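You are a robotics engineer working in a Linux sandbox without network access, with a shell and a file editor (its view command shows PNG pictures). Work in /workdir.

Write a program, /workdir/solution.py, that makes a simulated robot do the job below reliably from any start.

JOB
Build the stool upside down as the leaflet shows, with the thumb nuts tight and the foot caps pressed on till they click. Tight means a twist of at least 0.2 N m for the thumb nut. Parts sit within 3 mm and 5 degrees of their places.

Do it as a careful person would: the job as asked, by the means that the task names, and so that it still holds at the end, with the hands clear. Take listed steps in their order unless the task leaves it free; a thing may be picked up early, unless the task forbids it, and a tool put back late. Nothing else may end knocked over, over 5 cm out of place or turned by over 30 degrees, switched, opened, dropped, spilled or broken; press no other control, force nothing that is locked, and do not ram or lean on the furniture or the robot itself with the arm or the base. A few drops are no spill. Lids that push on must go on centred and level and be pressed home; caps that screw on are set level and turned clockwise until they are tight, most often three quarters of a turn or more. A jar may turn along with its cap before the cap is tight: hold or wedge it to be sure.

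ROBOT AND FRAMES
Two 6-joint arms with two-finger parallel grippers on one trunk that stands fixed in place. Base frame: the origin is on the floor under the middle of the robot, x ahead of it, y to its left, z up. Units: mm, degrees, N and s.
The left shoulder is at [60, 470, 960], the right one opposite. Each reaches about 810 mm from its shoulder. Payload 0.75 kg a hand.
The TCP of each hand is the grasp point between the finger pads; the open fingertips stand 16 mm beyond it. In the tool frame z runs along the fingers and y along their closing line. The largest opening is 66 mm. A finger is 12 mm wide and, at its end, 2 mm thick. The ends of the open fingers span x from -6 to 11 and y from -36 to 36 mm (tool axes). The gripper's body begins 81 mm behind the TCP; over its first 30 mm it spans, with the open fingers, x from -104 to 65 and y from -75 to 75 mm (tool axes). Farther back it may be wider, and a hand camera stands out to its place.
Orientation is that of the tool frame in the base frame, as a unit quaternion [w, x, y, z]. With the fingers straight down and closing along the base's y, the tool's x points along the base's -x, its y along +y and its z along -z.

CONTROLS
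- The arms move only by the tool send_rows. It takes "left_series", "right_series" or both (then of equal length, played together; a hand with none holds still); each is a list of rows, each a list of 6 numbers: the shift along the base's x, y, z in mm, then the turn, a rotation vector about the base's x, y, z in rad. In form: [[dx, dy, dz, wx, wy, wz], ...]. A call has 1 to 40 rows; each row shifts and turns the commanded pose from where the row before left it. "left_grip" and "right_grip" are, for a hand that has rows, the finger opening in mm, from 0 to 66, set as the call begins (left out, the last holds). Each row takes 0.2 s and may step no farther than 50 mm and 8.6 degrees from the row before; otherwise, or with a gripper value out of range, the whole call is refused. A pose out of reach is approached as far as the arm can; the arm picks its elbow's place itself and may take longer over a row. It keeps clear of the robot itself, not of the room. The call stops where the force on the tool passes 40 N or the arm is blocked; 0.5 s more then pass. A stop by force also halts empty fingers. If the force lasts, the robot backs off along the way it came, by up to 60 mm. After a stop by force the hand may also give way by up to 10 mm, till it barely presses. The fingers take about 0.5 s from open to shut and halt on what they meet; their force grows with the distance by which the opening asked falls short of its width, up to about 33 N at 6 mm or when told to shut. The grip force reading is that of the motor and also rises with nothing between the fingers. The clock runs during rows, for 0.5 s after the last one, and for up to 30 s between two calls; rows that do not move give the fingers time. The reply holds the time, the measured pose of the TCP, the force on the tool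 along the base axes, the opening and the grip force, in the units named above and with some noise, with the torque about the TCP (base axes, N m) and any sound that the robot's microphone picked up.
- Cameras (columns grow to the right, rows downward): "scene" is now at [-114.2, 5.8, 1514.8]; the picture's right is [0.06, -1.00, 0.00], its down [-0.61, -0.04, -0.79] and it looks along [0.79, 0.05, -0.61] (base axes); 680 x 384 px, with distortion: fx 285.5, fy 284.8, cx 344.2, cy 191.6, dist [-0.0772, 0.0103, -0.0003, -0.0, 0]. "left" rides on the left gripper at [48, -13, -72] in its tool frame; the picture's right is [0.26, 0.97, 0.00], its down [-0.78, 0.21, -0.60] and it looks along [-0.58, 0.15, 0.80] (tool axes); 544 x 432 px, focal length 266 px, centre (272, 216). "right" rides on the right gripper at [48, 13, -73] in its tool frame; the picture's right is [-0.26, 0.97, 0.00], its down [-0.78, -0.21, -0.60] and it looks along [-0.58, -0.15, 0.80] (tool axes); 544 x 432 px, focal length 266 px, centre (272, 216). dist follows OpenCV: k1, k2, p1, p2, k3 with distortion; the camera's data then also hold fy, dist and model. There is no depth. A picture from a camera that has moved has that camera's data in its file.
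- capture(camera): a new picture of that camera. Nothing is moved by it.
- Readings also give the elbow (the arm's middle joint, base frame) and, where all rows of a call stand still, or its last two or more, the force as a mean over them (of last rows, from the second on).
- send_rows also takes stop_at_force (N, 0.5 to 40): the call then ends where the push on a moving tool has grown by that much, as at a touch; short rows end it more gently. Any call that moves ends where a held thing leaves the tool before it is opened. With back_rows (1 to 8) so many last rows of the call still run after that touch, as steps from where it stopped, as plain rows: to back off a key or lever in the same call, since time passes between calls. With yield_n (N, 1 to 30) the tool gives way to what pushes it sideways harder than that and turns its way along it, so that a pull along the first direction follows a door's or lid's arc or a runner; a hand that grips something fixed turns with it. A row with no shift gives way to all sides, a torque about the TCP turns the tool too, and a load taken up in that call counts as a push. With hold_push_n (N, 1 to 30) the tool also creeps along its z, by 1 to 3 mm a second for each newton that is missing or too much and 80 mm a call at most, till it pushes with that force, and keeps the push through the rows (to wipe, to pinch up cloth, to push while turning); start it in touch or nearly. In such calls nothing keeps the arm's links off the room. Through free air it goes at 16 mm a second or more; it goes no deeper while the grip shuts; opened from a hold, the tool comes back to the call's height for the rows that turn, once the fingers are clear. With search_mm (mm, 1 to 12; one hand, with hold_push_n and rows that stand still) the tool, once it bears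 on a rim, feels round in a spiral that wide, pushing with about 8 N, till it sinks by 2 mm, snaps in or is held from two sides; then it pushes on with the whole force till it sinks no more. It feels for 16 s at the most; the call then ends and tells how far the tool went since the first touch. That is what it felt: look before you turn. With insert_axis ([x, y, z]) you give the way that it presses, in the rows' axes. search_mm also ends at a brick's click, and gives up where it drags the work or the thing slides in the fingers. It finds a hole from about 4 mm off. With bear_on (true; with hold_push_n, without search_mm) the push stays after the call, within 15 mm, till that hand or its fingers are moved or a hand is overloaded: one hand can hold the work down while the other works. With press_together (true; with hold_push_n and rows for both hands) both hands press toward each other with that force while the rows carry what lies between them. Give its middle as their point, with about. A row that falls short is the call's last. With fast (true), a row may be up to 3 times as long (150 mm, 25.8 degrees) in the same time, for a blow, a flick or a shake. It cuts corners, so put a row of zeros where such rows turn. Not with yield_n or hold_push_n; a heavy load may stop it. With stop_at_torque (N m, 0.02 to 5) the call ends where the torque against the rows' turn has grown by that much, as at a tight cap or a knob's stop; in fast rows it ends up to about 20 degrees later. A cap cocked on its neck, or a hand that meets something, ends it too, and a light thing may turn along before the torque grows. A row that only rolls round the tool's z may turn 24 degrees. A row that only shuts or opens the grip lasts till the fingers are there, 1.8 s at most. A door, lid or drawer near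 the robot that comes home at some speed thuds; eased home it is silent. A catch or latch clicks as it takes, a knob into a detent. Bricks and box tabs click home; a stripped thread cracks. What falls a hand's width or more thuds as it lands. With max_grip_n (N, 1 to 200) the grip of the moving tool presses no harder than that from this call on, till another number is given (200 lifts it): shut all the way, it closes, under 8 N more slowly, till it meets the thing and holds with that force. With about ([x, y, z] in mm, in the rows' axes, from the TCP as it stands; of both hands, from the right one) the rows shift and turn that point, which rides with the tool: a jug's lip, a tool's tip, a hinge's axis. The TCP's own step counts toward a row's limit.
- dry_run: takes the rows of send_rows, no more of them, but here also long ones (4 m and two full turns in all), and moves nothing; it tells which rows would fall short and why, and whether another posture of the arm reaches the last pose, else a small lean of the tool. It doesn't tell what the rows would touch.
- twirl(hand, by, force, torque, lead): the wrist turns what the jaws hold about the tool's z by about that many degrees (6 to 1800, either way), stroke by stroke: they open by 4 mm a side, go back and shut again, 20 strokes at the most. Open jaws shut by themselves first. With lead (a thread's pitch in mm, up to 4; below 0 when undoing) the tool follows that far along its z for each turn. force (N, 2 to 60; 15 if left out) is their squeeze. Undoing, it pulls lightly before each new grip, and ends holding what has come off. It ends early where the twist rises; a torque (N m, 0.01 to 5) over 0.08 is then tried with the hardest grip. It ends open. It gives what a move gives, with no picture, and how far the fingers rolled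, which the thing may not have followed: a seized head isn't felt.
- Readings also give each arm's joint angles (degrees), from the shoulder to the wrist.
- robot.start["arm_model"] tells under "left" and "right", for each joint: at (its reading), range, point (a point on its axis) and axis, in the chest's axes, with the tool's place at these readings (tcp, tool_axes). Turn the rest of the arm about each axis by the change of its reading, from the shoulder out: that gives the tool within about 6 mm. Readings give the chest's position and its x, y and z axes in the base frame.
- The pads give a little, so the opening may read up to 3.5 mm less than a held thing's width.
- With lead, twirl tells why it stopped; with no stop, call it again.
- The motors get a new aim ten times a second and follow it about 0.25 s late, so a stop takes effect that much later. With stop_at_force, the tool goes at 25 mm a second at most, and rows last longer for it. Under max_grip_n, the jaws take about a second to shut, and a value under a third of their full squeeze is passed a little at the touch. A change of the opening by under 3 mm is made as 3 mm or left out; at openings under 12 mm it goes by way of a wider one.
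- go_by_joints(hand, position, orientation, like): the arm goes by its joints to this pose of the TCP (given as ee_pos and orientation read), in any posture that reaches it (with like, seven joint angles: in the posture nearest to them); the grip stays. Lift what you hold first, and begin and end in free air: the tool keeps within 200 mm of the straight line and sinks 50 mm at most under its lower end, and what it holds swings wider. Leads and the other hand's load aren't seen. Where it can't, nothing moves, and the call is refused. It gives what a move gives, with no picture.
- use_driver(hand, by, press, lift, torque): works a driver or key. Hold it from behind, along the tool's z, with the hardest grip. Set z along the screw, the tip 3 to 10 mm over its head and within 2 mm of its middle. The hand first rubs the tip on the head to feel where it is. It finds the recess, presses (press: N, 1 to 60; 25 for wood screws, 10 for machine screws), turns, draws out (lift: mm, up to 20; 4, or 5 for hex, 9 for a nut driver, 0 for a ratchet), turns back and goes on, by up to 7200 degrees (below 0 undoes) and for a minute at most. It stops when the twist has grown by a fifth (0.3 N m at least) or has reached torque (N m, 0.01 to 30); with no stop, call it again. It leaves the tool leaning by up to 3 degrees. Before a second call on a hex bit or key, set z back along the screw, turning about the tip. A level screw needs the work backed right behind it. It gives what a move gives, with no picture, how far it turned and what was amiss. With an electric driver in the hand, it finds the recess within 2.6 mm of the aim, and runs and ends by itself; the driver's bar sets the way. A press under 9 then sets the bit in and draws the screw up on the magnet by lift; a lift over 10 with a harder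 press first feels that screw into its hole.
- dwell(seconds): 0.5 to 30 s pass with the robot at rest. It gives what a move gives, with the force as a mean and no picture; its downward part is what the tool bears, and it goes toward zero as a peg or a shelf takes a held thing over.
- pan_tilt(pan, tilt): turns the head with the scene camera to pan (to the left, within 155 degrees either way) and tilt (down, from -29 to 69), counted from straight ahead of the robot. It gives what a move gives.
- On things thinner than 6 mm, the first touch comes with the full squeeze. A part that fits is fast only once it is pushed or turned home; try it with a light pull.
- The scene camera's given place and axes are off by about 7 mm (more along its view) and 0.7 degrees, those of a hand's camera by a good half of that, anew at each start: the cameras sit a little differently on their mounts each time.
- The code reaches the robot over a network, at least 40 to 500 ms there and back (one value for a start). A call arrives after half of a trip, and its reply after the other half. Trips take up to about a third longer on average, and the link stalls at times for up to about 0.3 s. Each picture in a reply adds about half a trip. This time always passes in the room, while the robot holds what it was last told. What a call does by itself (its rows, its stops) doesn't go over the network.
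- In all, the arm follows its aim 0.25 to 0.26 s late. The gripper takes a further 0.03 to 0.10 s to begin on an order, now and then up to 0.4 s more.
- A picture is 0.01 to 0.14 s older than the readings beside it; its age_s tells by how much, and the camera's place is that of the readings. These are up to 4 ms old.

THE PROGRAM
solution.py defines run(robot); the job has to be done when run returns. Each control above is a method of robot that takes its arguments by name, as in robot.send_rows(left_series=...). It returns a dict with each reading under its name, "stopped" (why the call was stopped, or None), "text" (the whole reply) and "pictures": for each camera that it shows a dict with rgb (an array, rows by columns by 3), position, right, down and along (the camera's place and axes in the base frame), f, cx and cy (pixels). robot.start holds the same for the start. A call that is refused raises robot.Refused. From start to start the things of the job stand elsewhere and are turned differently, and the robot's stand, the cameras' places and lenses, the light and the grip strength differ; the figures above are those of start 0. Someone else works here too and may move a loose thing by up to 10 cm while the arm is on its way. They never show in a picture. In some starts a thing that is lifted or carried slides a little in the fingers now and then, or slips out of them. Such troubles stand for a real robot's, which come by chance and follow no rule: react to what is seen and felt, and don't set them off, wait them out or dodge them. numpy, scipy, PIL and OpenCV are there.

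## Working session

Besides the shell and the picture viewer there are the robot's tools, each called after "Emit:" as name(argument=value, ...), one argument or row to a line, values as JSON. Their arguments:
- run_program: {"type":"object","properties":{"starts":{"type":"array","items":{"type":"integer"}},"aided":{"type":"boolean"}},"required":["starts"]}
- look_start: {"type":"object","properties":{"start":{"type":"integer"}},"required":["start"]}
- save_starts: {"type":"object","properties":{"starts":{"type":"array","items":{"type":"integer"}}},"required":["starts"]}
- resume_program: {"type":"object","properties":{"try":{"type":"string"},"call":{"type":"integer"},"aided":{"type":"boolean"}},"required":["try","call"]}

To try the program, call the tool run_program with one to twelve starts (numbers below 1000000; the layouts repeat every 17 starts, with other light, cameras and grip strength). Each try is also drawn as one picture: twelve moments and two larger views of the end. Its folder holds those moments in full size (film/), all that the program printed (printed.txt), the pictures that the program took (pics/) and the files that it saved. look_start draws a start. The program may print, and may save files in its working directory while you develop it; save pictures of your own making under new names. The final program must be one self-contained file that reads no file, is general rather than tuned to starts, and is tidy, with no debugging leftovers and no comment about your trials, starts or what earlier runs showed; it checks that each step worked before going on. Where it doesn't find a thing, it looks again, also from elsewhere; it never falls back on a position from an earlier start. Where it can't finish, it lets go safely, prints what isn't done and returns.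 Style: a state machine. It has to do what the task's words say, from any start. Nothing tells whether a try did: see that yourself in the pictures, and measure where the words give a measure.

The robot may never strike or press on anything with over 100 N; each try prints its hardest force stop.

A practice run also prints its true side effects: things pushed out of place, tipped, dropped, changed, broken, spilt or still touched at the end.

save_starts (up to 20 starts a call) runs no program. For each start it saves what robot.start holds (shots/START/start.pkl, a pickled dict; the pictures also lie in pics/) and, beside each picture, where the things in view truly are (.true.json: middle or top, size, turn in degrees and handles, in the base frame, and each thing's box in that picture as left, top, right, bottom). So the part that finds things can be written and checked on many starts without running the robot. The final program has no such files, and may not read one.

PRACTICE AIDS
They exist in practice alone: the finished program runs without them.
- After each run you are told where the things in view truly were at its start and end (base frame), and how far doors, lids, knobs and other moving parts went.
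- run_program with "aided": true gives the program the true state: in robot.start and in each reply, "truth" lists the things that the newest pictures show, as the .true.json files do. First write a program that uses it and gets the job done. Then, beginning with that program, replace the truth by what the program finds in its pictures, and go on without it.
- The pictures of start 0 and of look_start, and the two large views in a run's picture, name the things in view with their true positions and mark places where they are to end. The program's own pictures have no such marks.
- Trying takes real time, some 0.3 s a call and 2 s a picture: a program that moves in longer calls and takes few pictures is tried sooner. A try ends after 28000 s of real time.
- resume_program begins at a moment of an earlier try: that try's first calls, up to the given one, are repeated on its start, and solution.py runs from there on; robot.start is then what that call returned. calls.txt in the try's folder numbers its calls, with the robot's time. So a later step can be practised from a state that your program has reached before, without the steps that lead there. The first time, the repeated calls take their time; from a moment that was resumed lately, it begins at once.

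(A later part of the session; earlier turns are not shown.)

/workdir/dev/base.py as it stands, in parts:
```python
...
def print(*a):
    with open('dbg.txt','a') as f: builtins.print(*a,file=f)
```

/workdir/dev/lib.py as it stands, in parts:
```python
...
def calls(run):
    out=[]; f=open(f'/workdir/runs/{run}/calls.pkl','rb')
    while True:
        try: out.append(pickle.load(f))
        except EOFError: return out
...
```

View /tmp/m276.png

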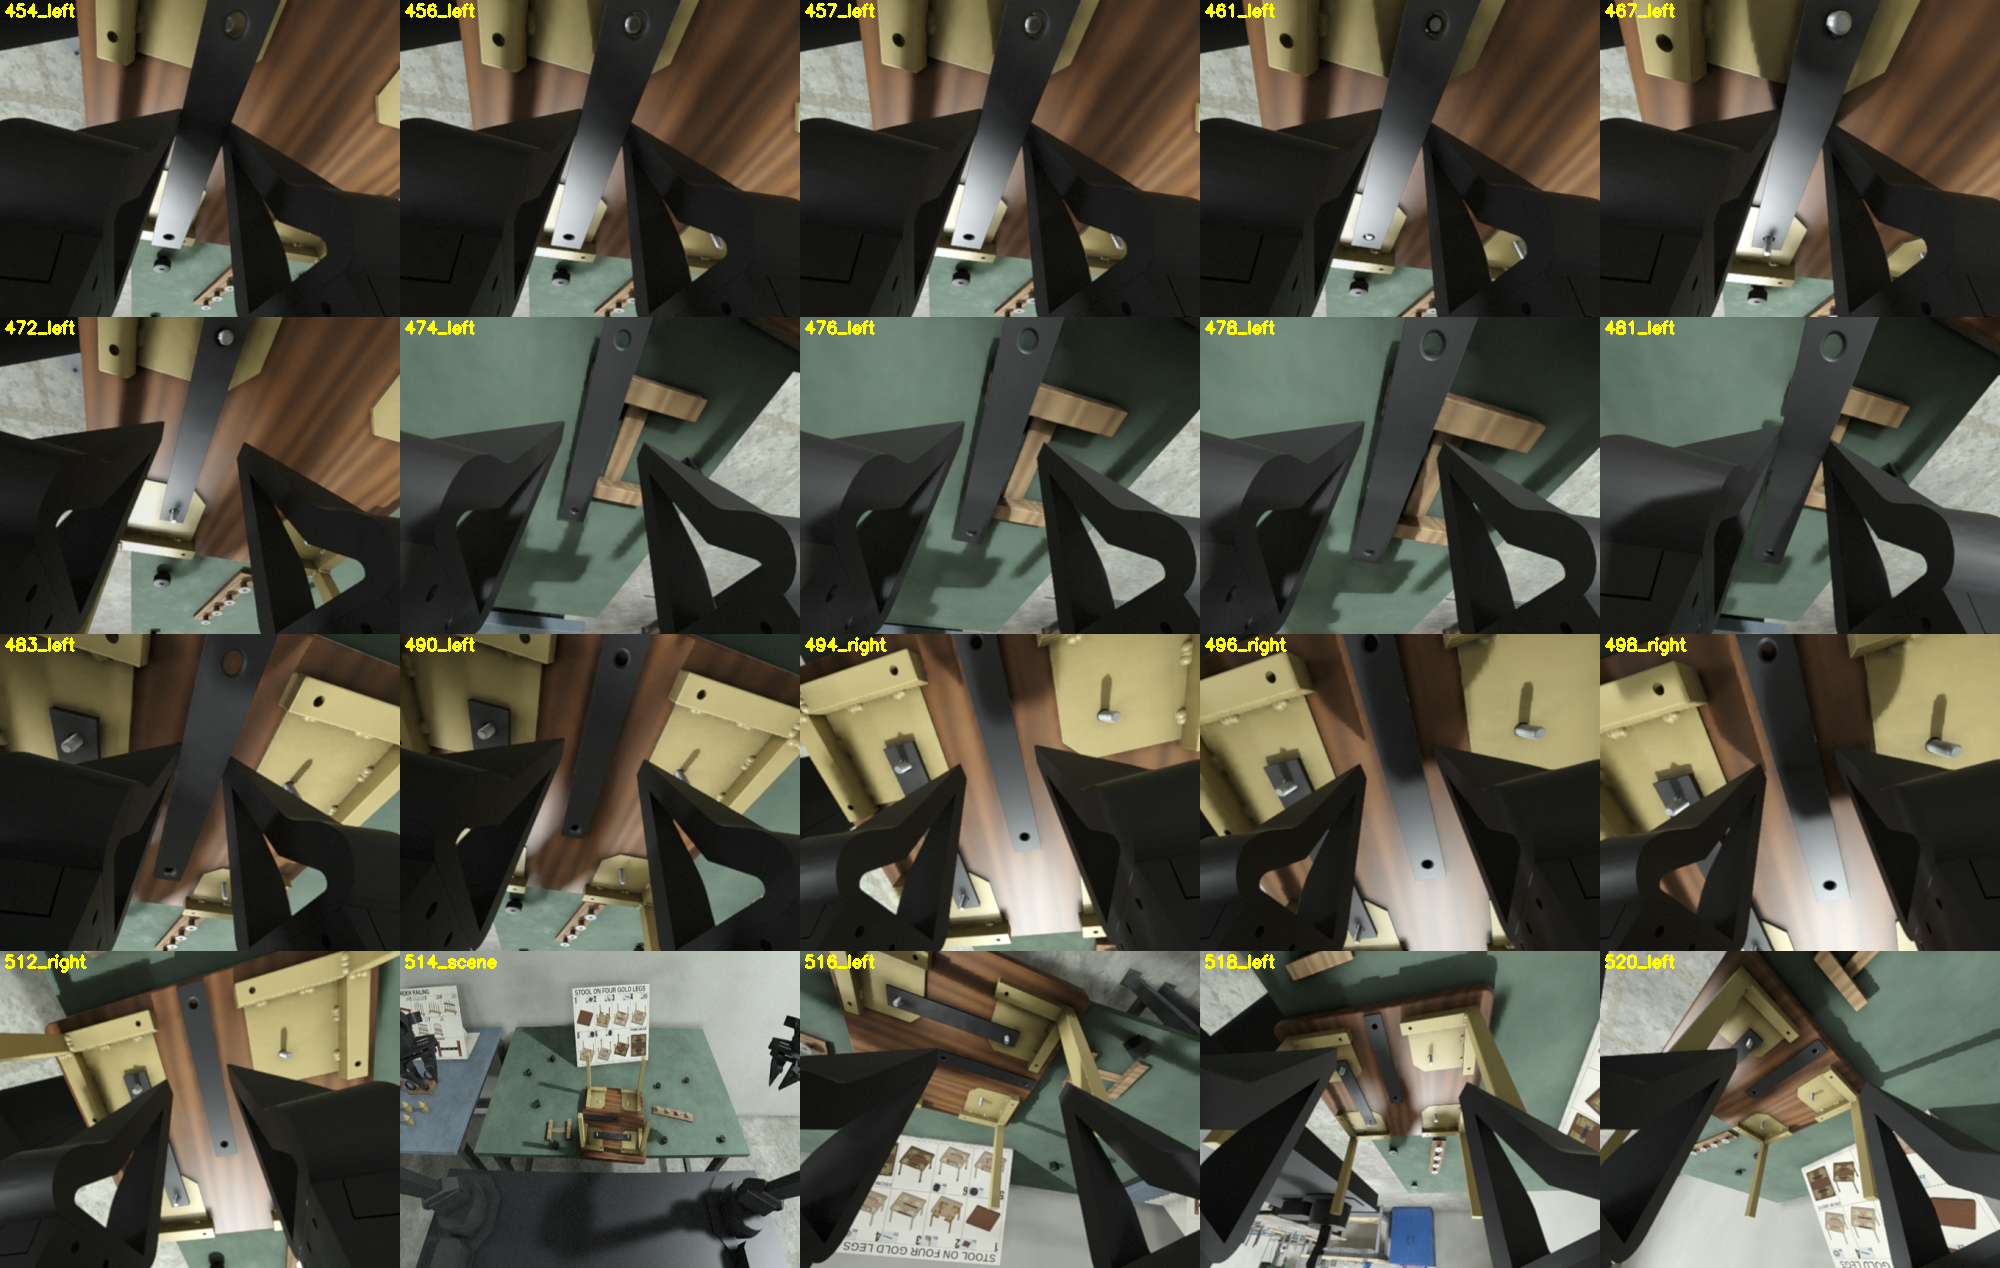

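View /tmp/m284.png

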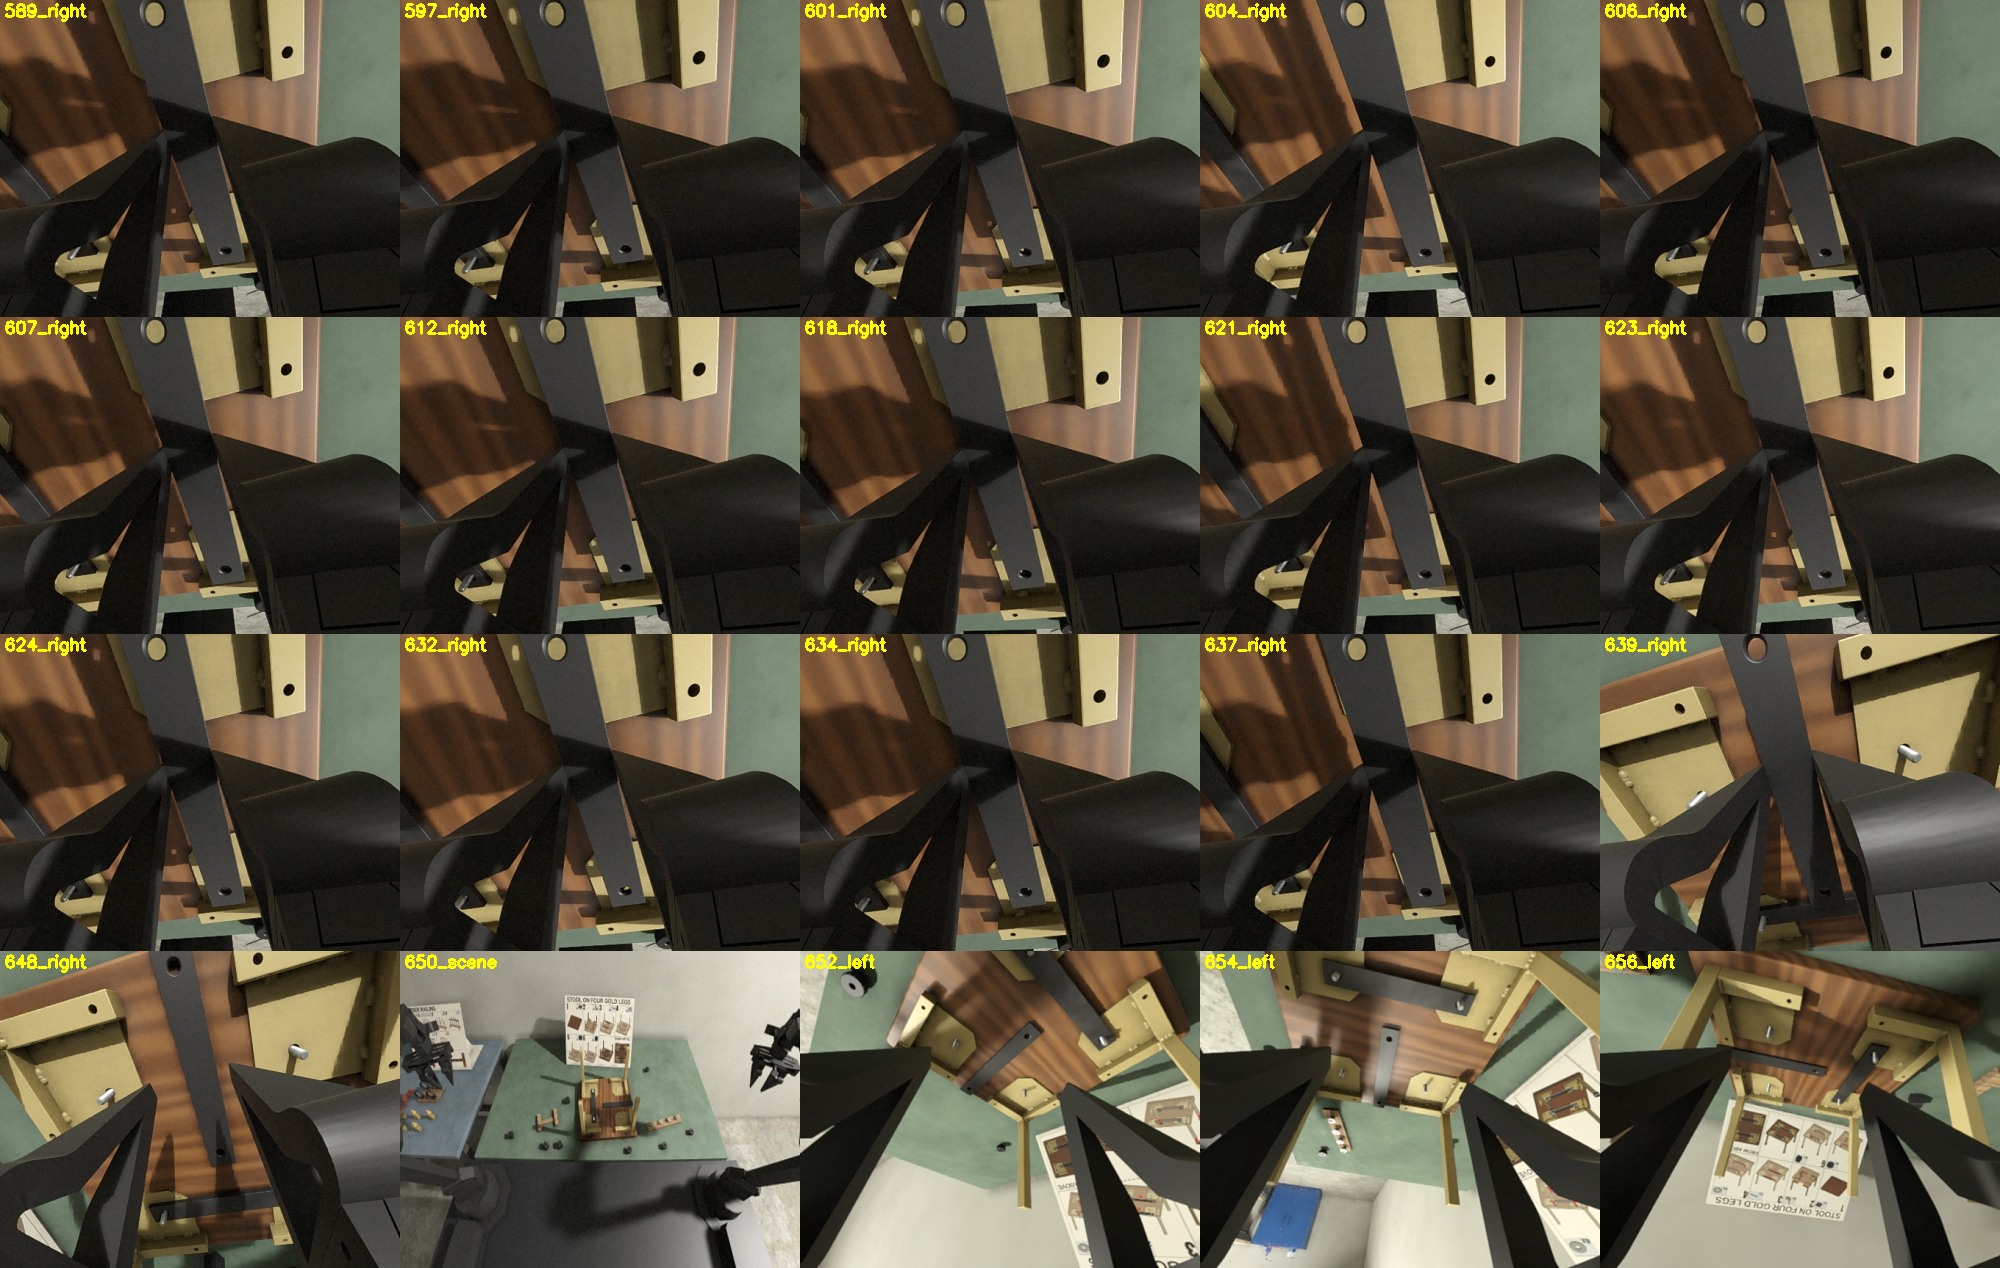

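View /tmp/m274.png

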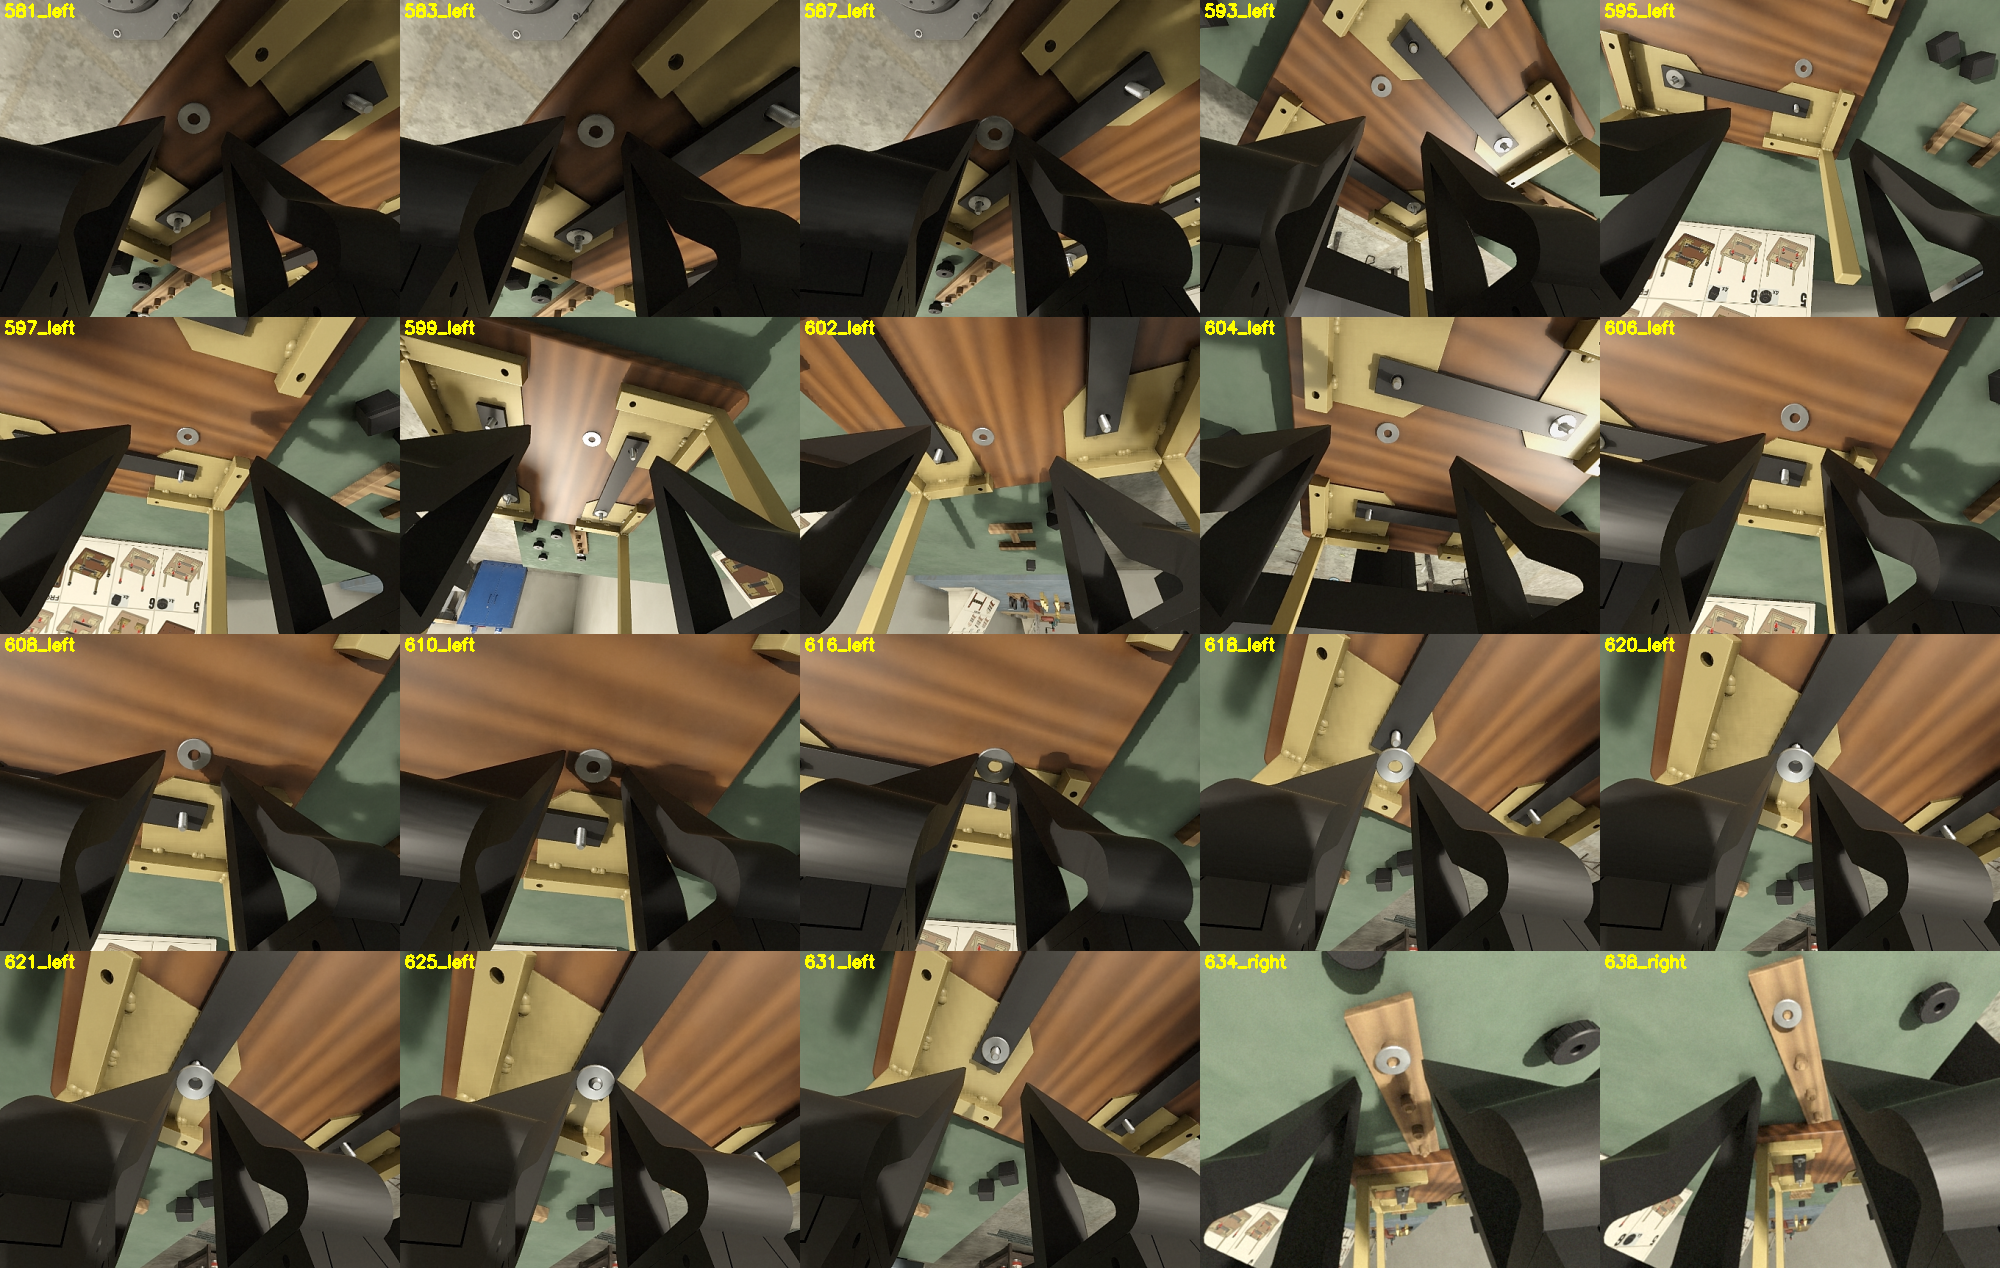

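```bash
cd /workdir && cat src/h_world.py
```

```text
# ---------------------------------------------------------------- the things on the table

STOCK = {SEAT: 1, RACK: 1, LEG: 4, STRAP: 2, NUT: 4, CAP: 4, WASHER: 4}
WORK_AREA = np.array([215.0, 950, -720, 720])
RESTING, ASKEW = spread((5, 5, 0.15), 0.1, 4), spread((5, 5, 4), 5, 5)


def overlap(area, centre, reach):
    return np.clip(np.repeat(centre[:2], 2) + reach * np.array([-1, 1, -1, 1]), np.repeat(area[::2], 2), np.repeat(area[1::2], 2))


class World:
    """Keeps track of the things from picture to picture."""

    def __init__(self):
        self.belief = Belief()
        self.table = Thing(Pose(None, (0, 0, TABLE_Z)))
        self.belief.add(self.table, spread((0, 0, 3), 0))
        self.things, self.fallen, self.outline, self.grain = [], [], None, 0.0
        self.last_seen = {}

    @property
    def seat(self):
        return next(iter(self.of(SEAT)), None)

    def of(self, kind):
        return [t for t in self.things if t.kind is kind]

    def short_of(self):
        return [kind for kind, count in STOCK.items() if sum(t.kind is kind for t in self.things + self.fallen) < count]

    def add(self, kind, place, sigmas):
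        thing = Thing(place, None, kind)
        self.belief.add(thing, np.zeros(6))
        self.things.append(thing)
        self.lay(thing, place, sigmas)
        return thing

    def lay(self, thing, place, sigmas):
        bearer = self.seat if thing.kind is not SEAT and self.over_seat(place(thing.kind.middle)) else self.table
        self.belief.hand_over(thing, bearer, bearer.place.inv * place, sigmas)

    def forget(self, thing):
        self.last_seen[thing.kind] = thing.place(thing.kind.middle)
        self.things = [t for t in self.things if t is not thing and t.bearer is not thing]

    def lose(self, thing):
        self.forget(thing)
        self.miss(thing.kind)

    def miss(self, kind):
        """Notes that a thing of this kind lies somewhere about the place where one was last seen, any way up."""
        near = self.last_seen.get(kind, self.seat.place.t)
        self.fallen.append(Thing(Pose(None, (*near[:2], self.level(near) + kind.blot_height)), None, kind))

    def over_seat(self, points):
        return self.seat is not None and abs(self.seat.place.inv(points)[..., :2]).max(-1) < SEAT_HALF

    def inside_table(self, points):
        """How far these points lie within the table's edge."""
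        return -np.max(points[..., :2] @ self.outline[:, :2].T + self.outline[:, 2], -1)

    def lies_flat(self, thing):
        """Whether it lies on a surface, not on a peg."""
        return (thing.bearer is not self.table or thing.pose.t[2] < PEG_TOP / 2) and not thing.tipped

    def astray(self, thing):
        """Whether a leg or a strap has come to lie on something where it is in the way."""
        return not thing.kind.small and (thing.tipped or thing.bearer is self.seat or thing.kind is LEG and thing.pose.t[2] > 4)

    def level(self, point):
        """The height of the table or the seat below this point."""
        return self.table.place.t[2] + SEAT_TOP * self.over_seat(point)

    def ground(self, kind, point):
        """How high above the table a thing of this kind lies at this point."""
        if kind is not SEAT and self.over_seat(point):
            return SEAT_TOP
        if kind is WASHER and any(np.all(abs(t.place.inv(point)[:2]) < (100, 18)) for t in self.of(RACK)):
            return PEG_TOP
        if kind is STRAP and (len(self.of(REST)) < 2 or any(np.linalg.norm((t.place.t - point)[:2]) < 35 for t in self.of(REST))):
            return REST_TOP
        return 0.0

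    def in_view(self, picture, thing):
        """The share of the thing that nothing hides."""
        points = thing.place(thing.kind.inside)
        shown = picture.shows(picture.project(points))
        for other in self.things:
            if other is not thing:
                for part in other.shape[:4]:
                    if isinstance(part, Solid):
                        shown &= ~part.hides(other.place.inv(points), other.place.inv(picture.pose.t))
        return shown.mean()

    def study(self, picture, camera, reach):
        """Learns from a picture where the things within reach are, and which have gone or come. Returns their support."""
        near = [t for t in self.things if t.shape and np.linalg.norm(t.place.t - picture.pose.t) < reach + 150 * (t.kind is SEAT)]
        near = [t for t in near if picture.shows(picture.project(t.place(t.kind.inside)), -40).any()]
        self._take_bearings(picture, camera, near)
        support = self.belief.fit(picture, camera, near, near)
        parts = [t for t in support if t is self.seat or t.bearer is self.seat and not t.loose]
        if len(parts) > 1 and self.stool_support(support) < 0.45 and self._doubt(camera) < 1.0:
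            support.update(self._find_stool(picture, camera, parts, near))
        sure = any(s >= t.kind.least_support for t, s in support.items()) or self._doubt(camera) < 1.0
        if sure:
            anew = [t for t in near if t.loose and not t.tipped and self._review(picture, t, support.get(t))]
            anew += self._discover(picture, reach)
            support.update(self.belief.fit(picture, camera, anew, near + anew))
        if support.get(self.seat, 0) > SEAT.least_support and not any(t.bearer is self.seat for t in self.of(LEG)):
            self.grain += grain(picture, self.seat.place)
        return support

    def find_in_hand(self, picture, arm, play, support):
        """Looks for a held thing where it may have slid or swung in the fingers. Returns its support."""
        thing, grip = arm.held, arm.place * Pose(None, GRIP)
        up = max([*thing.pose.r.T, *-thing.pose.r.T], key=grip.r[2].dot)
        axes = np.array([up, unit(np.cross(Y, up)), Y])

        def moves(tries):
            return grip * Pose(turn(np.radians(tries[:, 2:] @ axes[1:]))) * Pose(None, tries[:, :2] @ axes[:2]) * grip.inv

        swing = 25 if thing.kind in (LEG, STRAP) else 12
        place = hunt(picture, [thing], moves, (-play[0], -play[1], -4, -swing), (2, play[1], 4, swing)) * thing.place
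        place, better, _ = fit_alone([picture], thing.kind, place, spread((2, 0.12, 2), 3), (), grip)
        dbg("  in hand", "%.2f -> %.2f" % (support, better), D((arm.place.inv * place).minus(thing.pose)))  #DBG
        if better < max(support + 0.15, 0.53):
            return support
        self.belief.hand_over(thing, arm, arm.place.inv * place, spread((1, 0.3, 1), 1.5), GRIP)
        return self.belief.fit(picture, arm.camera, [thing], [thing]).get(thing, 0.0)

    def stool_support(self, support):
        return max((s for t, s in support.items() if t is self.seat or t.bearer is self.seat and not t.loose), default=0.0)

    def _find_stool(self, picture, camera, parts, near):
        """Looks for the stool where it may have been dragged to. Returns the support of the things if it is found."""
        seat, before, middle = self.seat, self.seat.pose, Pose(None, self.seat.place.t)

        def moves(tries):
            return middle * Pose(about(2, tries[:, 2]), tries * (1, 1, 0)) * middle.inv

        seat.pose = self.table.place.inv * hunt(picture, parts, moves, (-22, -22, -6), (22, 22, 6)) * seat.place
        self.belief.loosen(seat, spread((1.5, 1.5, 0), 0, 0.7))
        support = self.belief.fit(picture, camera, parts, near, 0.52)
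        dbg("  stool", D(seat.pose.minus(before)), " ".join("%s %.2f" % (t.kind.name[:4], s) for t, s in support.items()))  #DBG
        if self.stool_support(support) < 0.52:
            seat.pose = before
            return {}
        return {**support, **self.belief.fit(picture, camera, [t for t in near if t not in parts], near)}

    def _doubt(self, camera):
        """By how many degrees the camera may be turned from where it is thought to look."""
        rates = camera.rates(camera.place.t, len(self.belief.cov))[3:]
        return math.degrees(np.sqrt(np.trace(rates @ self.belief.cov @ rates.T)))

    def _take_bearings(self, picture, camera, things):
        doubt, marks = self._doubt(camera), [t for t in things if t.kind in (SEAT, LEG, STRAP, RACK) and t.loose]
        if doubt > 1.8 and marks:
            found, likely = coarse_turn(picture, marks, min(2.2 * doubt, 14))
            dbg("  bearings", "%.1f" % doubt, np.degrees(found), likely)  #DBG
            if likely:
                self.belief.observe(camera.rates(camera.place.t, len(self.belief.cov))[3:], found, np.radians([1.0] * 3))
                picture.pose = camera.place

    def _review(self, picture, thing, support):
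        """Looks for a thing that the picture does not bear out. Tells whether it was found elsewhere."""
        if thing not in self.things or self.in_view(picture, thing) < (0.25 if thing.kind is SEAT else 0.6):
            return False
        others = [t for t in self.things if t is not thing and t.bearer is not thing and t.kind not in (SEAT, RACK, REST)]
        claim(picture, [t for t in others if t.kind.paint == thing.kind.paint or thing.kind.paint == "wood"])
        suits = likeness(picture, thing.kind, thing.place) / picture.shows(picture.project(thing.place(thing.kind.inside))).mean()
        claim(picture, others)
        support = support or 0.0
        fair = support >= thing.kind.least_support and (suits > 0.3 or thing.kind is SEAT)
        if fair and (support > 0.5 or thing.kind is SEAT):
            return self._sort_again(picture, thing, others)
        area = overlap(WORK_AREA, thing.place.t, 25 if fair else 130)
        for kind, place, sigmas, better in self._sightings(picture, thing.kind, area, others):
            if better > (support + 0.12) * fair and (kind is thing.kind or np.linalg.norm(place.t - thing.place.t) < 12):
                turned_by = wrap(place.yaw - thing.place.yaw, kind.period) if kind.period else 0
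                dbg("  found again", thing.kind.name, thing.place.t, "->", kind.name, place.t, "%.0f" % turned_by, support, "%.2f %.2f" % (suits, better))  #DBG
                thing.kind = kind
                self.lay(thing, Pose.flat(*place.t, thing.place.yaw + turned_by), sigmas)
                return True
        if suits < 0.25 and not fair and support < 0.5 and thing.kind is not SEAT and all(t.kind.small for t in self.fallen):
            dbg("  gone", thing.kind.name, thing.place.t, support, "%.2f" % suits)  #DBG
            self.forget(thing)
        return False

    def _sort_again(self, picture, thing, others):
        """Tells nut from cap anew when this is the clearest view of it yet."""
        clarity = self._clarity(picture, thing.place)
        if thing.kind not in (NUT, CAP) or clarity < 1.1 * thing.clarity or self.in_view(picture, thing) < 1:
            return False
        thing.clarity = clarity
        kind, place, _ = self._nut_or_cap(picture, thing.place, others)
        if kind is thing.kind and (kind is NUT or abs(wrap(place.yaw - thing.place.yaw, 90)) < 8):
            return False
        dbg("  sorted again", thing.kind.name, "->", kind.name, place.t)  #DBG
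        thing.kind = kind
        self.lay(thing, place, RESTING)
        return True

    @staticmethod
    def _clarity(picture, place):
        sight = picture.pose.t - place.t
        return picture.f * sight[2] / (sight @ sight)

    @staticmethod
    def _nut_or_cap(picture, place, others):
        screens = [(t.shape, t.place) for t in others if np.linalg.norm(t.place.t - place.t) < 250]
        nut = fit_alone([picture], NUT, place, spread((5, 5, 0), 0), screens)
        starts = [Pose.flat(*place.t, place.yaw + yaw) for yaw in (0, 30, 60)]
        cap = max((fit_alone([picture], CAP, p, spread((5, 5, 0), 0, 15), screens) for p in starts), key=lambda fit: fit[2])
        dbg("  nut/cap", place.t, "clar %.2f hole %.2f nut %.2f %.2f cap %.2f %.2f" % (World._clarity(picture, place), hole_depth(picture, nut[0]), *nut[1:], *cap[1:]))  #DBG
        return (NUT, *nut[:2]) if hole_depth(picture, nut[0]) + nut[2] - cap[2] > 0.08 else (CAP, *cap[:2])

    def _sightings(self, picture, kind, area, others):
        """Things of this kind that the picture shows in the area, besides the others: kind, place, spread and support."""
        levels = {0.0, self.ground(kind, np.r_[area[::2], 0]), *(self.ground(kind, t.place.t) for t in self.things)}
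        least = 0.4 if kind is SEAT else 0.55
        hits = [p for level in levels for p in spot(picture, kind, area, self.table.place.t[2] + level, least)[:12]
                if self.ground(kind, p.t) == level and self.inside_table(p(kind.middle)) > 8]
        screens = [(t.shape, t.place) for t in others]
        for place in sorted(hits, key=lambda p: -likeness(picture, kind, p)):
            if likeness(picture, kind, place) < least:
                continue
            sort = kind
            if kind in (NUT, CAP):
                sort, place, support = self._nut_or_cap(picture, place, others)
            else:
                fits = [fit_alone([picture], kind, p, spread((5, 5, 0), 0, 8), screens) for p in look_alikes(kind, place)]
                place, support, _ = max(fits, key=lambda fit: fit[2])
            dbg("  sighting", sort.name, place.t, "sup %.2f like %.2f shine %.2f" % (support, likeness(picture, kind, place), shine(picture, kind, place)))  #DBG
            if kind is SEAT or (support > 0.45 and self._shade_suits(picture, kind, place)):
                yield sort, place, ASKEW if kind is not SEAT and self.over_seat(place.t) else RESTING, support

    @staticmethod
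    def _shade_suits(picture, kind, place):
        return {"black": shine(picture, kind, place) < -0.15, "steel": shine(picture, kind, place) > -0.2}.get(kind.paint, True)

    def _discover(self, picture, reach):
        """Adds the things that the picture shows and that are still wanting."""
        found, area = [], overlap(WORK_AREA, picture.pose.t, reach)
        for kind in dict.fromkeys(NUT if kind is CAP else kind for kind in self.short_of()):
            if kind.small and (picture.pose.t[2] > 1300 or self.fallen):
                continue
            others = [t for t in self.things if t.kind not in (SEAT, RACK, REST)]
            claim(picture, others)
            for sort, place, sigmas, _ in self._sightings(picture, kind, area, others):
                if np.linalg.norm(place.t - picture.pose.t) > reach or kind is NUT and self._taken(place.t):
                    continue
                thing = self.add(sort, place, sigmas)
                dbg("  new", sort.name, place.t, "%.0f" % place.yaw, "%.2f" % _)  #DBG
                thing.clarity = self._clarity(picture, place)
                if sort is STRAP and len(self.of(REST)) < 2:
                    self.add(REST, place.shifted(-REST_TOP * Z), np.zeros(6))
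                found.append(thing)
                others.append(thing)
                claim(picture, others)
                if kind is not NUT and kind not in self.short_of():
                    break
        return found

    def _taken(self, point):
        """Whether one of the larger things on the table stands at this point."""
        return any(np.all(abs(t.place.inv(point) - t.kind.middle)[:2] < (t.kind.corners.max(0) - t.kind.middle)[:2] + 6)
                   for t in self.things if t.kind in (REST, RACK, STRAP, LEG))

    def dark_spots(self, picture):
        """Where the head's picture shows something small and dark that nothing accounts for, the clearest first."""
        claim(picture, [t for t in self.things if t.kind is not SEAT])
        spots = [p for p in spot(picture, NUT, WORK_AREA, TABLE_Z, 0.1) if self.inside_table(p.t) > 8 and not self._taken(p.t)]
        merits = np.array([likeness(picture, NUT, p) - shine(picture, NUT, p) for p in spots])
        return [spots[k].t for k in np.argsort(-merits) if merits[k] > 0.7]

    def hints(self, picture):
        """Where to look for what is wanting: at its last place, at dark spots, at things of which there are too many."""
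        short, spots = self.short_of(), self.dark_spots(picture)
        doubted = [t for t in self.things if t.loose and len(self.of(t.kind)) > STOCK.get(t.kind, 9)]
        doubted += self.of(RACK) * (WASHER in short)
        last = [self.last_seen[kind] for kind in short if kind.small and kind in self.last_seen]
        return [*last, *spots[:6] * (NUT in short or CAP in short), *(t.place.t for t in sorted(doubted, key=lambda t: t.clarity))]

    def traces(self, picture, kind):
        """Where the picture shows something that may be a fallen part of this kind."""
        claim(picture, self.of(STRAP), 2)
        straps = picture.claimed > 0
        if kind is WASHER and straps.any():
            straps &= picture.grey < 1.5 * np.median(picture.grey[straps])
        claim(picture, [t for t in self.things if t.kind.paint in (kind.paint, "black", "steel") and t.kind is not STRAP], 2)
        picture.claimed[straps] = 1
        for box in SEAT.boxes[1:]:
            picture.cover(picture.claimed, self.seat.place(grid(*box)))
        floor = picture.on_level(np.indices(picture.size).T, self.table.place.t[2])
        picture.claimed[~table_top(picture) & (self.inside_table(floor) < 25) & kind.small] = 1
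        level = self.table.place.t[2] + kind.blot_height
        low, high = blots(picture, kind, level + 3), blots(picture, kind, level + SEAT_TOP + 5)
        points = np.vstack([low[~self.over_seat(low)], high[self.over_seat(high)]])
        return points[self.inside_table(points) > 5]

    def find_fallen(self, pictures, thing, near):
        """Works out from several pictures how a fallen part lies near this point. Tells whether it is there."""
        screens = [(t.shape, t.place) for t in self.things if np.linalg.norm(t.place.t - near) < 200 + thing.kind.radius]
        kind, floor = thing.kind, self.table.place.t[2]
        if kind.small:
            centre = centre_of_blot(pictures, kind, near)
            on_stud = np.linalg.norm((self.seat.place.inv(centre) - STUDS)[:, :2], axis=1).min() < 6
            kinds = [k for k in STOCK if k.small and k.paint == kind.paint and len(self.of(k)) < STOCK[k]] or [kind]
            rooms = [Room.of(self, thing), None][:1 + on_stud]
            options = [(*size_up(pictures, k, centre, screens, room), k) for k in kinds for room in rooms]
            closeness, support, place, kind = max(options, key=lambda option: option[0])
        else:
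            for picture in pictures:
                claim(picture, [t for t in self.things if t.kind.paint == kind.paint], 2)
            closeness, support, place = locate(pictures, kind, near, screens, floor)
            on_stud = False
        dbg("  sized up", kind.name, "%.2f %.2f lean %.0f" % (closeness, support, place.lean), place(kind.middle))  #DBG
        margin, least = (0.05, 0) if on_stud and kind is NUT else (0.14, 0.17)
        if support < kind.least_support + margin or closeness < least or place(kind.hull)[:, 2].min() < floor - 4:
            return False
        for lost in [t for t in self.fallen if t.kind is kind][:1]:
            self.fallen.remove(lost)
        sigmas = spread(1.5, 4 if place.lean > 5 and kind.small else 1, 4)
        if kind.small and place.lean < 8 and abs(place.t[2] - self.level(place.t)) < 2.4:
            place, sigmas = Pose.flat(*place.t[:2], self.level(place.t), place.yaw), spread((3, 3, 0.5), 1, 4)
        self.add(kind, place, sigmas).clarity = np.inf
        return thing not in self.fallen

    def chart(self, picture):
        """Takes the table's outline and the leaflet's place from a picture of the whole table."""
        self.outline = table_outline(picture)
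        for place in spot(picture, LEAFLET, (450, 1000, -500, 500), TABLE_Z, 0.7)[:1]:
            self.add(LEAFLET, place, np.zeros(6))
```

```bash
cd /workdir && ls runs/045_start276 | head; for s in 272 273 274 276 277 279 282 283 284 285 286 287; do python3 - $s <<'E'
import sys
s=sys.argv[1]; L=[l.split() for l in open(f'/workdir/runs/045_start{s}/calls.txt') if l[0].isdigit()]
t=[float(l[1]) for l in L]
print(s,len(L),t[-1],[(L[i][0],L[i][3],round(t[i]-t[i-1])) for i in range(1,len(L)) if t[i]-t[i-1]>19][:14])
E
done; sed -n 28,60p runs/045_start276/calls.txt | tr '\n' ';'; echo; tail -12 runs/045_start274/calls.txt | tr '\n' ';'; cat src/j_cell.py
```

```text
calls.txt
film
film.png
pics
printed.txt
solution.py
272 1430 2346.4 []
273 2004 3813.3 []
274 584 1091.4 []
276 473 847.7 []
277 1600 4074.1 []
279 1307 2547.8 []
282 1296 2243.8 []
283 1204 2018.0 []
284 606 923.2 []
285 1248 2041.2 []
286 1156 1855.6 []
287 1531 2631.7 []
28 57.5 s send_rows;29 61.2 s send_rows;30 61.5 s capture;31 69.2 s send_rows;32 69.5 s capture;33 72.3 s send_rows;34 72.5 s capture;35 75.2 s send_rows;36 75.4 s capture;37 78.0 s send_rows;38 78.2 s capture;39 81.3 s send_rows;40 81.5 s capture;41 86.5 s send_rows;42 86.7 s capture;43 93.6 s send_rows;44 93.8 s capture;45 100.2 s send_rows;46 100.4 s capture;47 107.5 s send_rows;48 107.7 s capture;49 114.8 s send_rows;50 115.2 s capture;51 121.7 s send_rows;52 121.9 s capture;53 128.6 s send_rows;54 128.8 s capture;55 133.3 s send_rows;56 136.2 s send_rows;57 136.4 s capture;58 142.7 s send_rows;59 142.9 s capture;60 145.2 s send_rows;
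573 1059.6 s go_by_joints;574 1061.3 s send_rows;575 1063.4 s send_rows;576 1063.8 s capture;577 1069.7 s send_rows;578 1075.8 s send_rows;579 1076.3 s capture;580 1078.0 s go_by_joints;581 1079.5 s send_rows;582 1082.0 s send_rows;583 1082.4 s capture;584 1091.4 s send_rows;

# ---------------------------------------------------------------- moving and looking

FINE = spread((0.4, 0.4, 1.5), 0.8)
CREEP = {small: np.r_[shift, 0.1, shift, np.radians([0.3, 1, 0.3])] for small, shift in ((False, 0.4), (True, 0.2))}


class Cell:
    """The robot, its moves and its pictures."""

    def __init__(self, robot):
        self.robot, self.world = robot, World()
        self.belief = self.world.belief
        self.arms = [Arm(name, robot.start, self.belief) for name in SIDES]
        self.head, self.heard, self.picture, self.support = None, "", None, {}

    def take_in(self, reply):
        for arm in self.arms:
            arm.read(reply)
        self.heard += "".join(line for line in reply["text"].splitlines() if line.startswith("heard"))
        return reply

    def heard_click(self):
        return "snap" in self.heard or "click" in self.heard

    def aim_anew(self, arm, q=None):
        """Sets the arm's command outright, by default so that it rests where it is."""
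        q = arm.q if q is None else q
        arm.aim = q - arm.band(q)[0]
        tool = Links(arm.shoulder, arm.aim).tool
        x, y, z, w = Rotation.from_matrix(tool.r).as_quat().tolist()
        self.take_in(self.robot.go_by_joints(hand=arm.name, position=tool.t.tolist(), orientation=[w, x, y, z],
                                             like=np.insert(arm.aim * arm.signs, 2, 0).tolist()))

    def play(self, arm, rows, grip=None, **options):
        """Sends rows to one arm and returns the reply."""
        if grip is not None:
            options[arm.name + "_grip"] = float(np.clip(grip, 0, 66))
        for first in range(0, len(rows), 40):
            reply = self.take_in(self.robot.send_rows(**{arm.name + "_series": rows[first:first + 40]}, **options))
            if reply["stopped"] or "out of reach" in reply["text"]:
                reply["stopped"] = reply["stopped"] or "out of reach"
                self.aim_anew(arm)
                break
        return reply

    def send(self, arm, aims, grip=None):
        """Leads the command through these aims."""
        stopped = self.play(arm, arm.rows(aims), grip)["stopped"]
        if stopped and "blocked" in stopped and arm.load > 3 and not arm.sliding and arm.burden(arm.q) > arm.strength - 0.8:
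            arm.strength = min(arm.strength, arm.burden(arm.q) - 0.3)
        if stopped:
            raise Upset(stopped)

    def follow(self, arm, path, grip=None, free=True):
        """Takes the joints through these angles, one set for each row."""
        path = arm.within_strength(path)
        if past_ends(np.array(path), -1).any():
            raise NoWay("out of reach")
        aims = arm.aims_along(path)
        before = ([arm.q] + path)[max(len(path) - 3, 0)]
        arm.ripple[:], arm.parked = 0, False
        self.send(arm, aims + aims[-1:], grip)
        dbg("  follow", arm.name[0], len(path), "miss", arm.q - path[-1], "F", arm.force)  #DBG
        if free and abs(arm.q - path[-1]).max() > 4:
            self.aim_anew(arm)
            raise Upset("the arm was held up")
        if free:
            arm.learn(before + arm.q - path[-1] if len(path) > 1 else before, 0.25)

    def nudge(self, arm, shift, free=True):
        """Shifts the command without turning it, which the motors follow more finely."""
        before = arm.q
        aim = solve_joints(arm.shoulder, Links(arm.shoulder, arm.aim).tool.shifted(shift), arm.aim)
        if np.isnan(aim).any():
            raise NoWay("out of reach")
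        self.send(arm, [aim, aim])
        if free:
            arm.learn(before, 0.0)

    def line(self, arm, goal, step=20.0, grip=None, free=True):
        """Moves the tool straight to this pose, easing in at the end."""
        start, q, path = arm.place, arm.q, []
        twist = goal.minus(start)
        count = int(1.5 * max(np.linalg.norm(twist[:3]) / step, np.linalg.norm(twist[3:]) * 250 / step)) + 1
        for share in np.sin(np.arange(1, count + 1) / count * np.pi / 2):
            q = arm.joints_for(start.nudged(twist * share), q)
            path.append(q)
        self.follow(arm, path, grip, free)

    def slide(self, arm, goal):
        """Slides what the arm holds, a little at a time, over the table, which bears the weight that the shoulder cannot."""
        start, twist = arm.held.place, goal.minus(arm.held.place)
        count, arm.sliding = int(max(np.linalg.norm(twist[:3]) / 35, np.linalg.norm(twist[3:]) / 0.3)) + 1, True
        try:
            for step in range(1, count + 1):
                self.line(arm, start.nudged(twist * step / count).shifted(Z) * arm.held.pose.inv, 9, free=False)
                self.look(arm)
        finally:
            arm.sliding = False

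    def travel(self, arm, goal, grip=None):
        """Takes the tool to this pose round whatever is in the way, with the other arm parked."""
        for other in self.arms:
            if other is not arm:
                self.park(other)
        self.follow(arm, Route(self.world, arm, goal, grip).path(), grip)

    def park(self, arm):
        if not arm.parked:
            self.follow(arm, Route(self.world, arm, Pose(about(2, 20 * arm.side) @ DOWN, (300, 600 * arm.side, 1060))).path())
            arm.parked = True

    def steer(self, arm, frame, move, tolerance, free=True):
        """Makes a small move with a frame on the tool."""
        now = arm.place * frame
        shift, expected = arm.shift_for(now.t, move, tolerance)
        if not free or abs((expected - move) / tolerance).max() < 0.85:
            self.nudge(arm, shift, free)
            dbg("  nudge", D(move), "by", shift, "exp", D(expected), "got", D((arm.place * frame).minus(now)))  #DBG
        else:
            rates = arm.true_links(arm.q)[0].rates(now.t) / tolerance[:, None]
            turns = np.linalg.solve(rates.T @ rates + 0.5 * np.eye(6), rates.T @ (move / tolerance))
            if turns[1] < 0 and arm.pinned(arm.q):
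                rates[:, 1] = 0
                turns = np.linalg.solve(rates.T @ rates + 0.5 * np.eye(6), rates.T @ (move / tolerance))
            self.follow(arm, [arm.q + turns])
            dbg("  joints", D(move), "got", D((arm.place * frame).minus(now)))  #DBG

    def settle(self, arm, frame, goal, tolerance, tries=5):
        """Brings a frame on the tool to its goal, unless it comes to bear on something."""
        for _ in range(tries):
            miss = goal.minus(arm.place * frame)
            if np.all(abs(miss) < tolerance) or miss[2] < 0 and arm.bears:
                break
            self.steer(arm, frame, miss, tolerance)

    def feel_in(self, arm, frame, goal, depth):
        """Sinks the mouth of a hole over what is to go into it, whose top is at the goal. Tells whether it seems to be in."""
        touches = 0
        for _ in range(16):
            now = arm.place * frame
            move = np.r_[goal.t - now.t, 0, 0, 0]
            height, aside, pent = -move[2], np.linalg.norm(move[:2]), arm.pent_up(now.t)[2]
            dbg("  feel", D(now.minus(goal)), "pent", arm.pent_up(now.t))  #DBG
            touches += height < 0.3 or pent < -1.5 and height < 2
            if height < -depth or touches > 5:
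                break
            if pent < -1.5 and height < 1.2 or pent < -4:
                move[2] = min(-3 - pent, 0)
            elif aside > (0.6 if height > 0.3 else 1.4):
                move[2] = -max(0.4 * (height - 1), 0.3)
            else:
                move[2] = -height - 4
            self.steer(arm, frame, move, FINE, free=False)
        return height < -depth

    def search_in(self, arm, force):
        """Lets the arm feel round for the way in, and press down with this force. Tells whether it found it."""
        stopped = self.play(arm, [[0.0] * 6] * 3, hold_push_n=force, search_mm=4, insert_axis=[0, 0, -1])["stopped"]
        if not stopped:
            self.aim_anew(arm)
        return bool(stopped)

    def lower(self, arm, frame, goal, press=0.0):
        """Lowers a frame on the tool to its goal, or till so much of the way is pent up, or till it sinks no more."""
        heights = [np.inf] * 5
        for _ in range(14):
            now = arm.place * frame
            move = np.r_[goal.t - now.t, 0, 0, 0]
            height, pent = -move[2], -arm.pent_up(now.t)[2]
            dbg("  lower", D(now.minus(goal)), "pent", arm.pent_up(now.t), "F", arm.force)  #DBG
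            stalled = heights[-3 if height < 2.5 else -5] - height < 0.6
            if stalled or pent > (press if height < 1.5 else press + 5) or height < (-2.5 if press else 0.8):
                break
            heights.append(height)
            move[2] = -np.clip(max(height, 0) + 1.3 * press - pent, 1.5, 7)
            self.steer(arm, frame, move, FINE, free=False)

    def push(self, arm, point, force):
        """Presses straight down with a point of the tool, from where the arm stands."""
        arm.load, arm.load_at = -force, point
        middle, slack = arm.band(arm.q)
        arm.load = 0.0
        aim = arm.q - middle + slack * (0, 0.5, 0, 0, 0, 0)
        self.send(arm, [arm.aim + (aim - arm.aim) * share for share in (0.4, 0.7, 1, 1)])

    def grip(self, arm, width):
        self.send(arm, [arm.aim] * 3, width)

    def look(self, arm, reach=400.0):
        """Takes a picture with the hand's camera and learns from it. Returns the support of the things in it."""
        picture = arm.develop(self.robot.capture(camera=arm.name)["pictures"][arm.name])
        before = arm.place, arm.held and arm.held.pose  #DBG
        if arm.held:
            self.belief.loosen(arm.held, CREEP[arm.held.kind.small], GRIP)
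        support = self.world.study(picture, arm.camera, reach)
        if arm.held and support.get(arm.held, 1) < (0.3 if arm.held.kind in (NUT, CAP) else 0.55):
            support[arm.held] = self.world.find_in_hand(picture, arm, HANDLING[arm.held.kind].play, support[arm.held])
        dbg("  look", arm.name[0], D(arm.place.minus(before[0])), " ".join("%s %.2f" % (t.kind.name[:4], s) for t, s in support.items()), *(("| held", support.get(arm.held), D(arm.held.pose.minus(before[1]))) if arm.held else ()))  #DBG
        dbg_look(self, picture, list(support), support)  #DBG
        self.picture, self.support = picture, support
        return support

    def overlook(self):
        """Takes a picture of the whole table with the head's camera and learns from it."""
        if self.head is None:
            self.take_in(self.robot.pan_tilt(pan=0, tilt=52))
        picture = Picture(self.robot.capture(camera="scene")["pictures"]["scene"])
        if self.head is None:
            if not table_top(picture).any():
                raise Upset("the table is not in sight")
            self.world.chart(picture)
            self.head = Thing(picture.given)
            self.belief.add(self.head, spread(5, 0.5))
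        picture.pose = self.head.place
        for arm in self.arms:
            links = arm.true_links(arm.q)[0]
            block = grid(*[(-1, 1)] * 3)
            for ends, radius in (((links.shoulder, links.elbow), 55), ((links.elbow, links.wrist), 45)):
                picture.cover(picture.blocked, np.vstack([end + radius * block for end in ends]))
            picture.cover(picture.blocked, arm.place(np.vstack([grid((-104, 65), (-75, 75), (-200, -80)), grid([3], (-40, 40), [16])])))
        support = self.world.study(picture, self.head, 1500)
        self.picture, self.support = picture, support
        dbg("  overlook", " ".join("%s %.2f" % (t.kind.name[:4], s) for t, s in support.items()))  #DBG
        dbg_look(self, picture, list(support), support)  #DBG
        return picture
```

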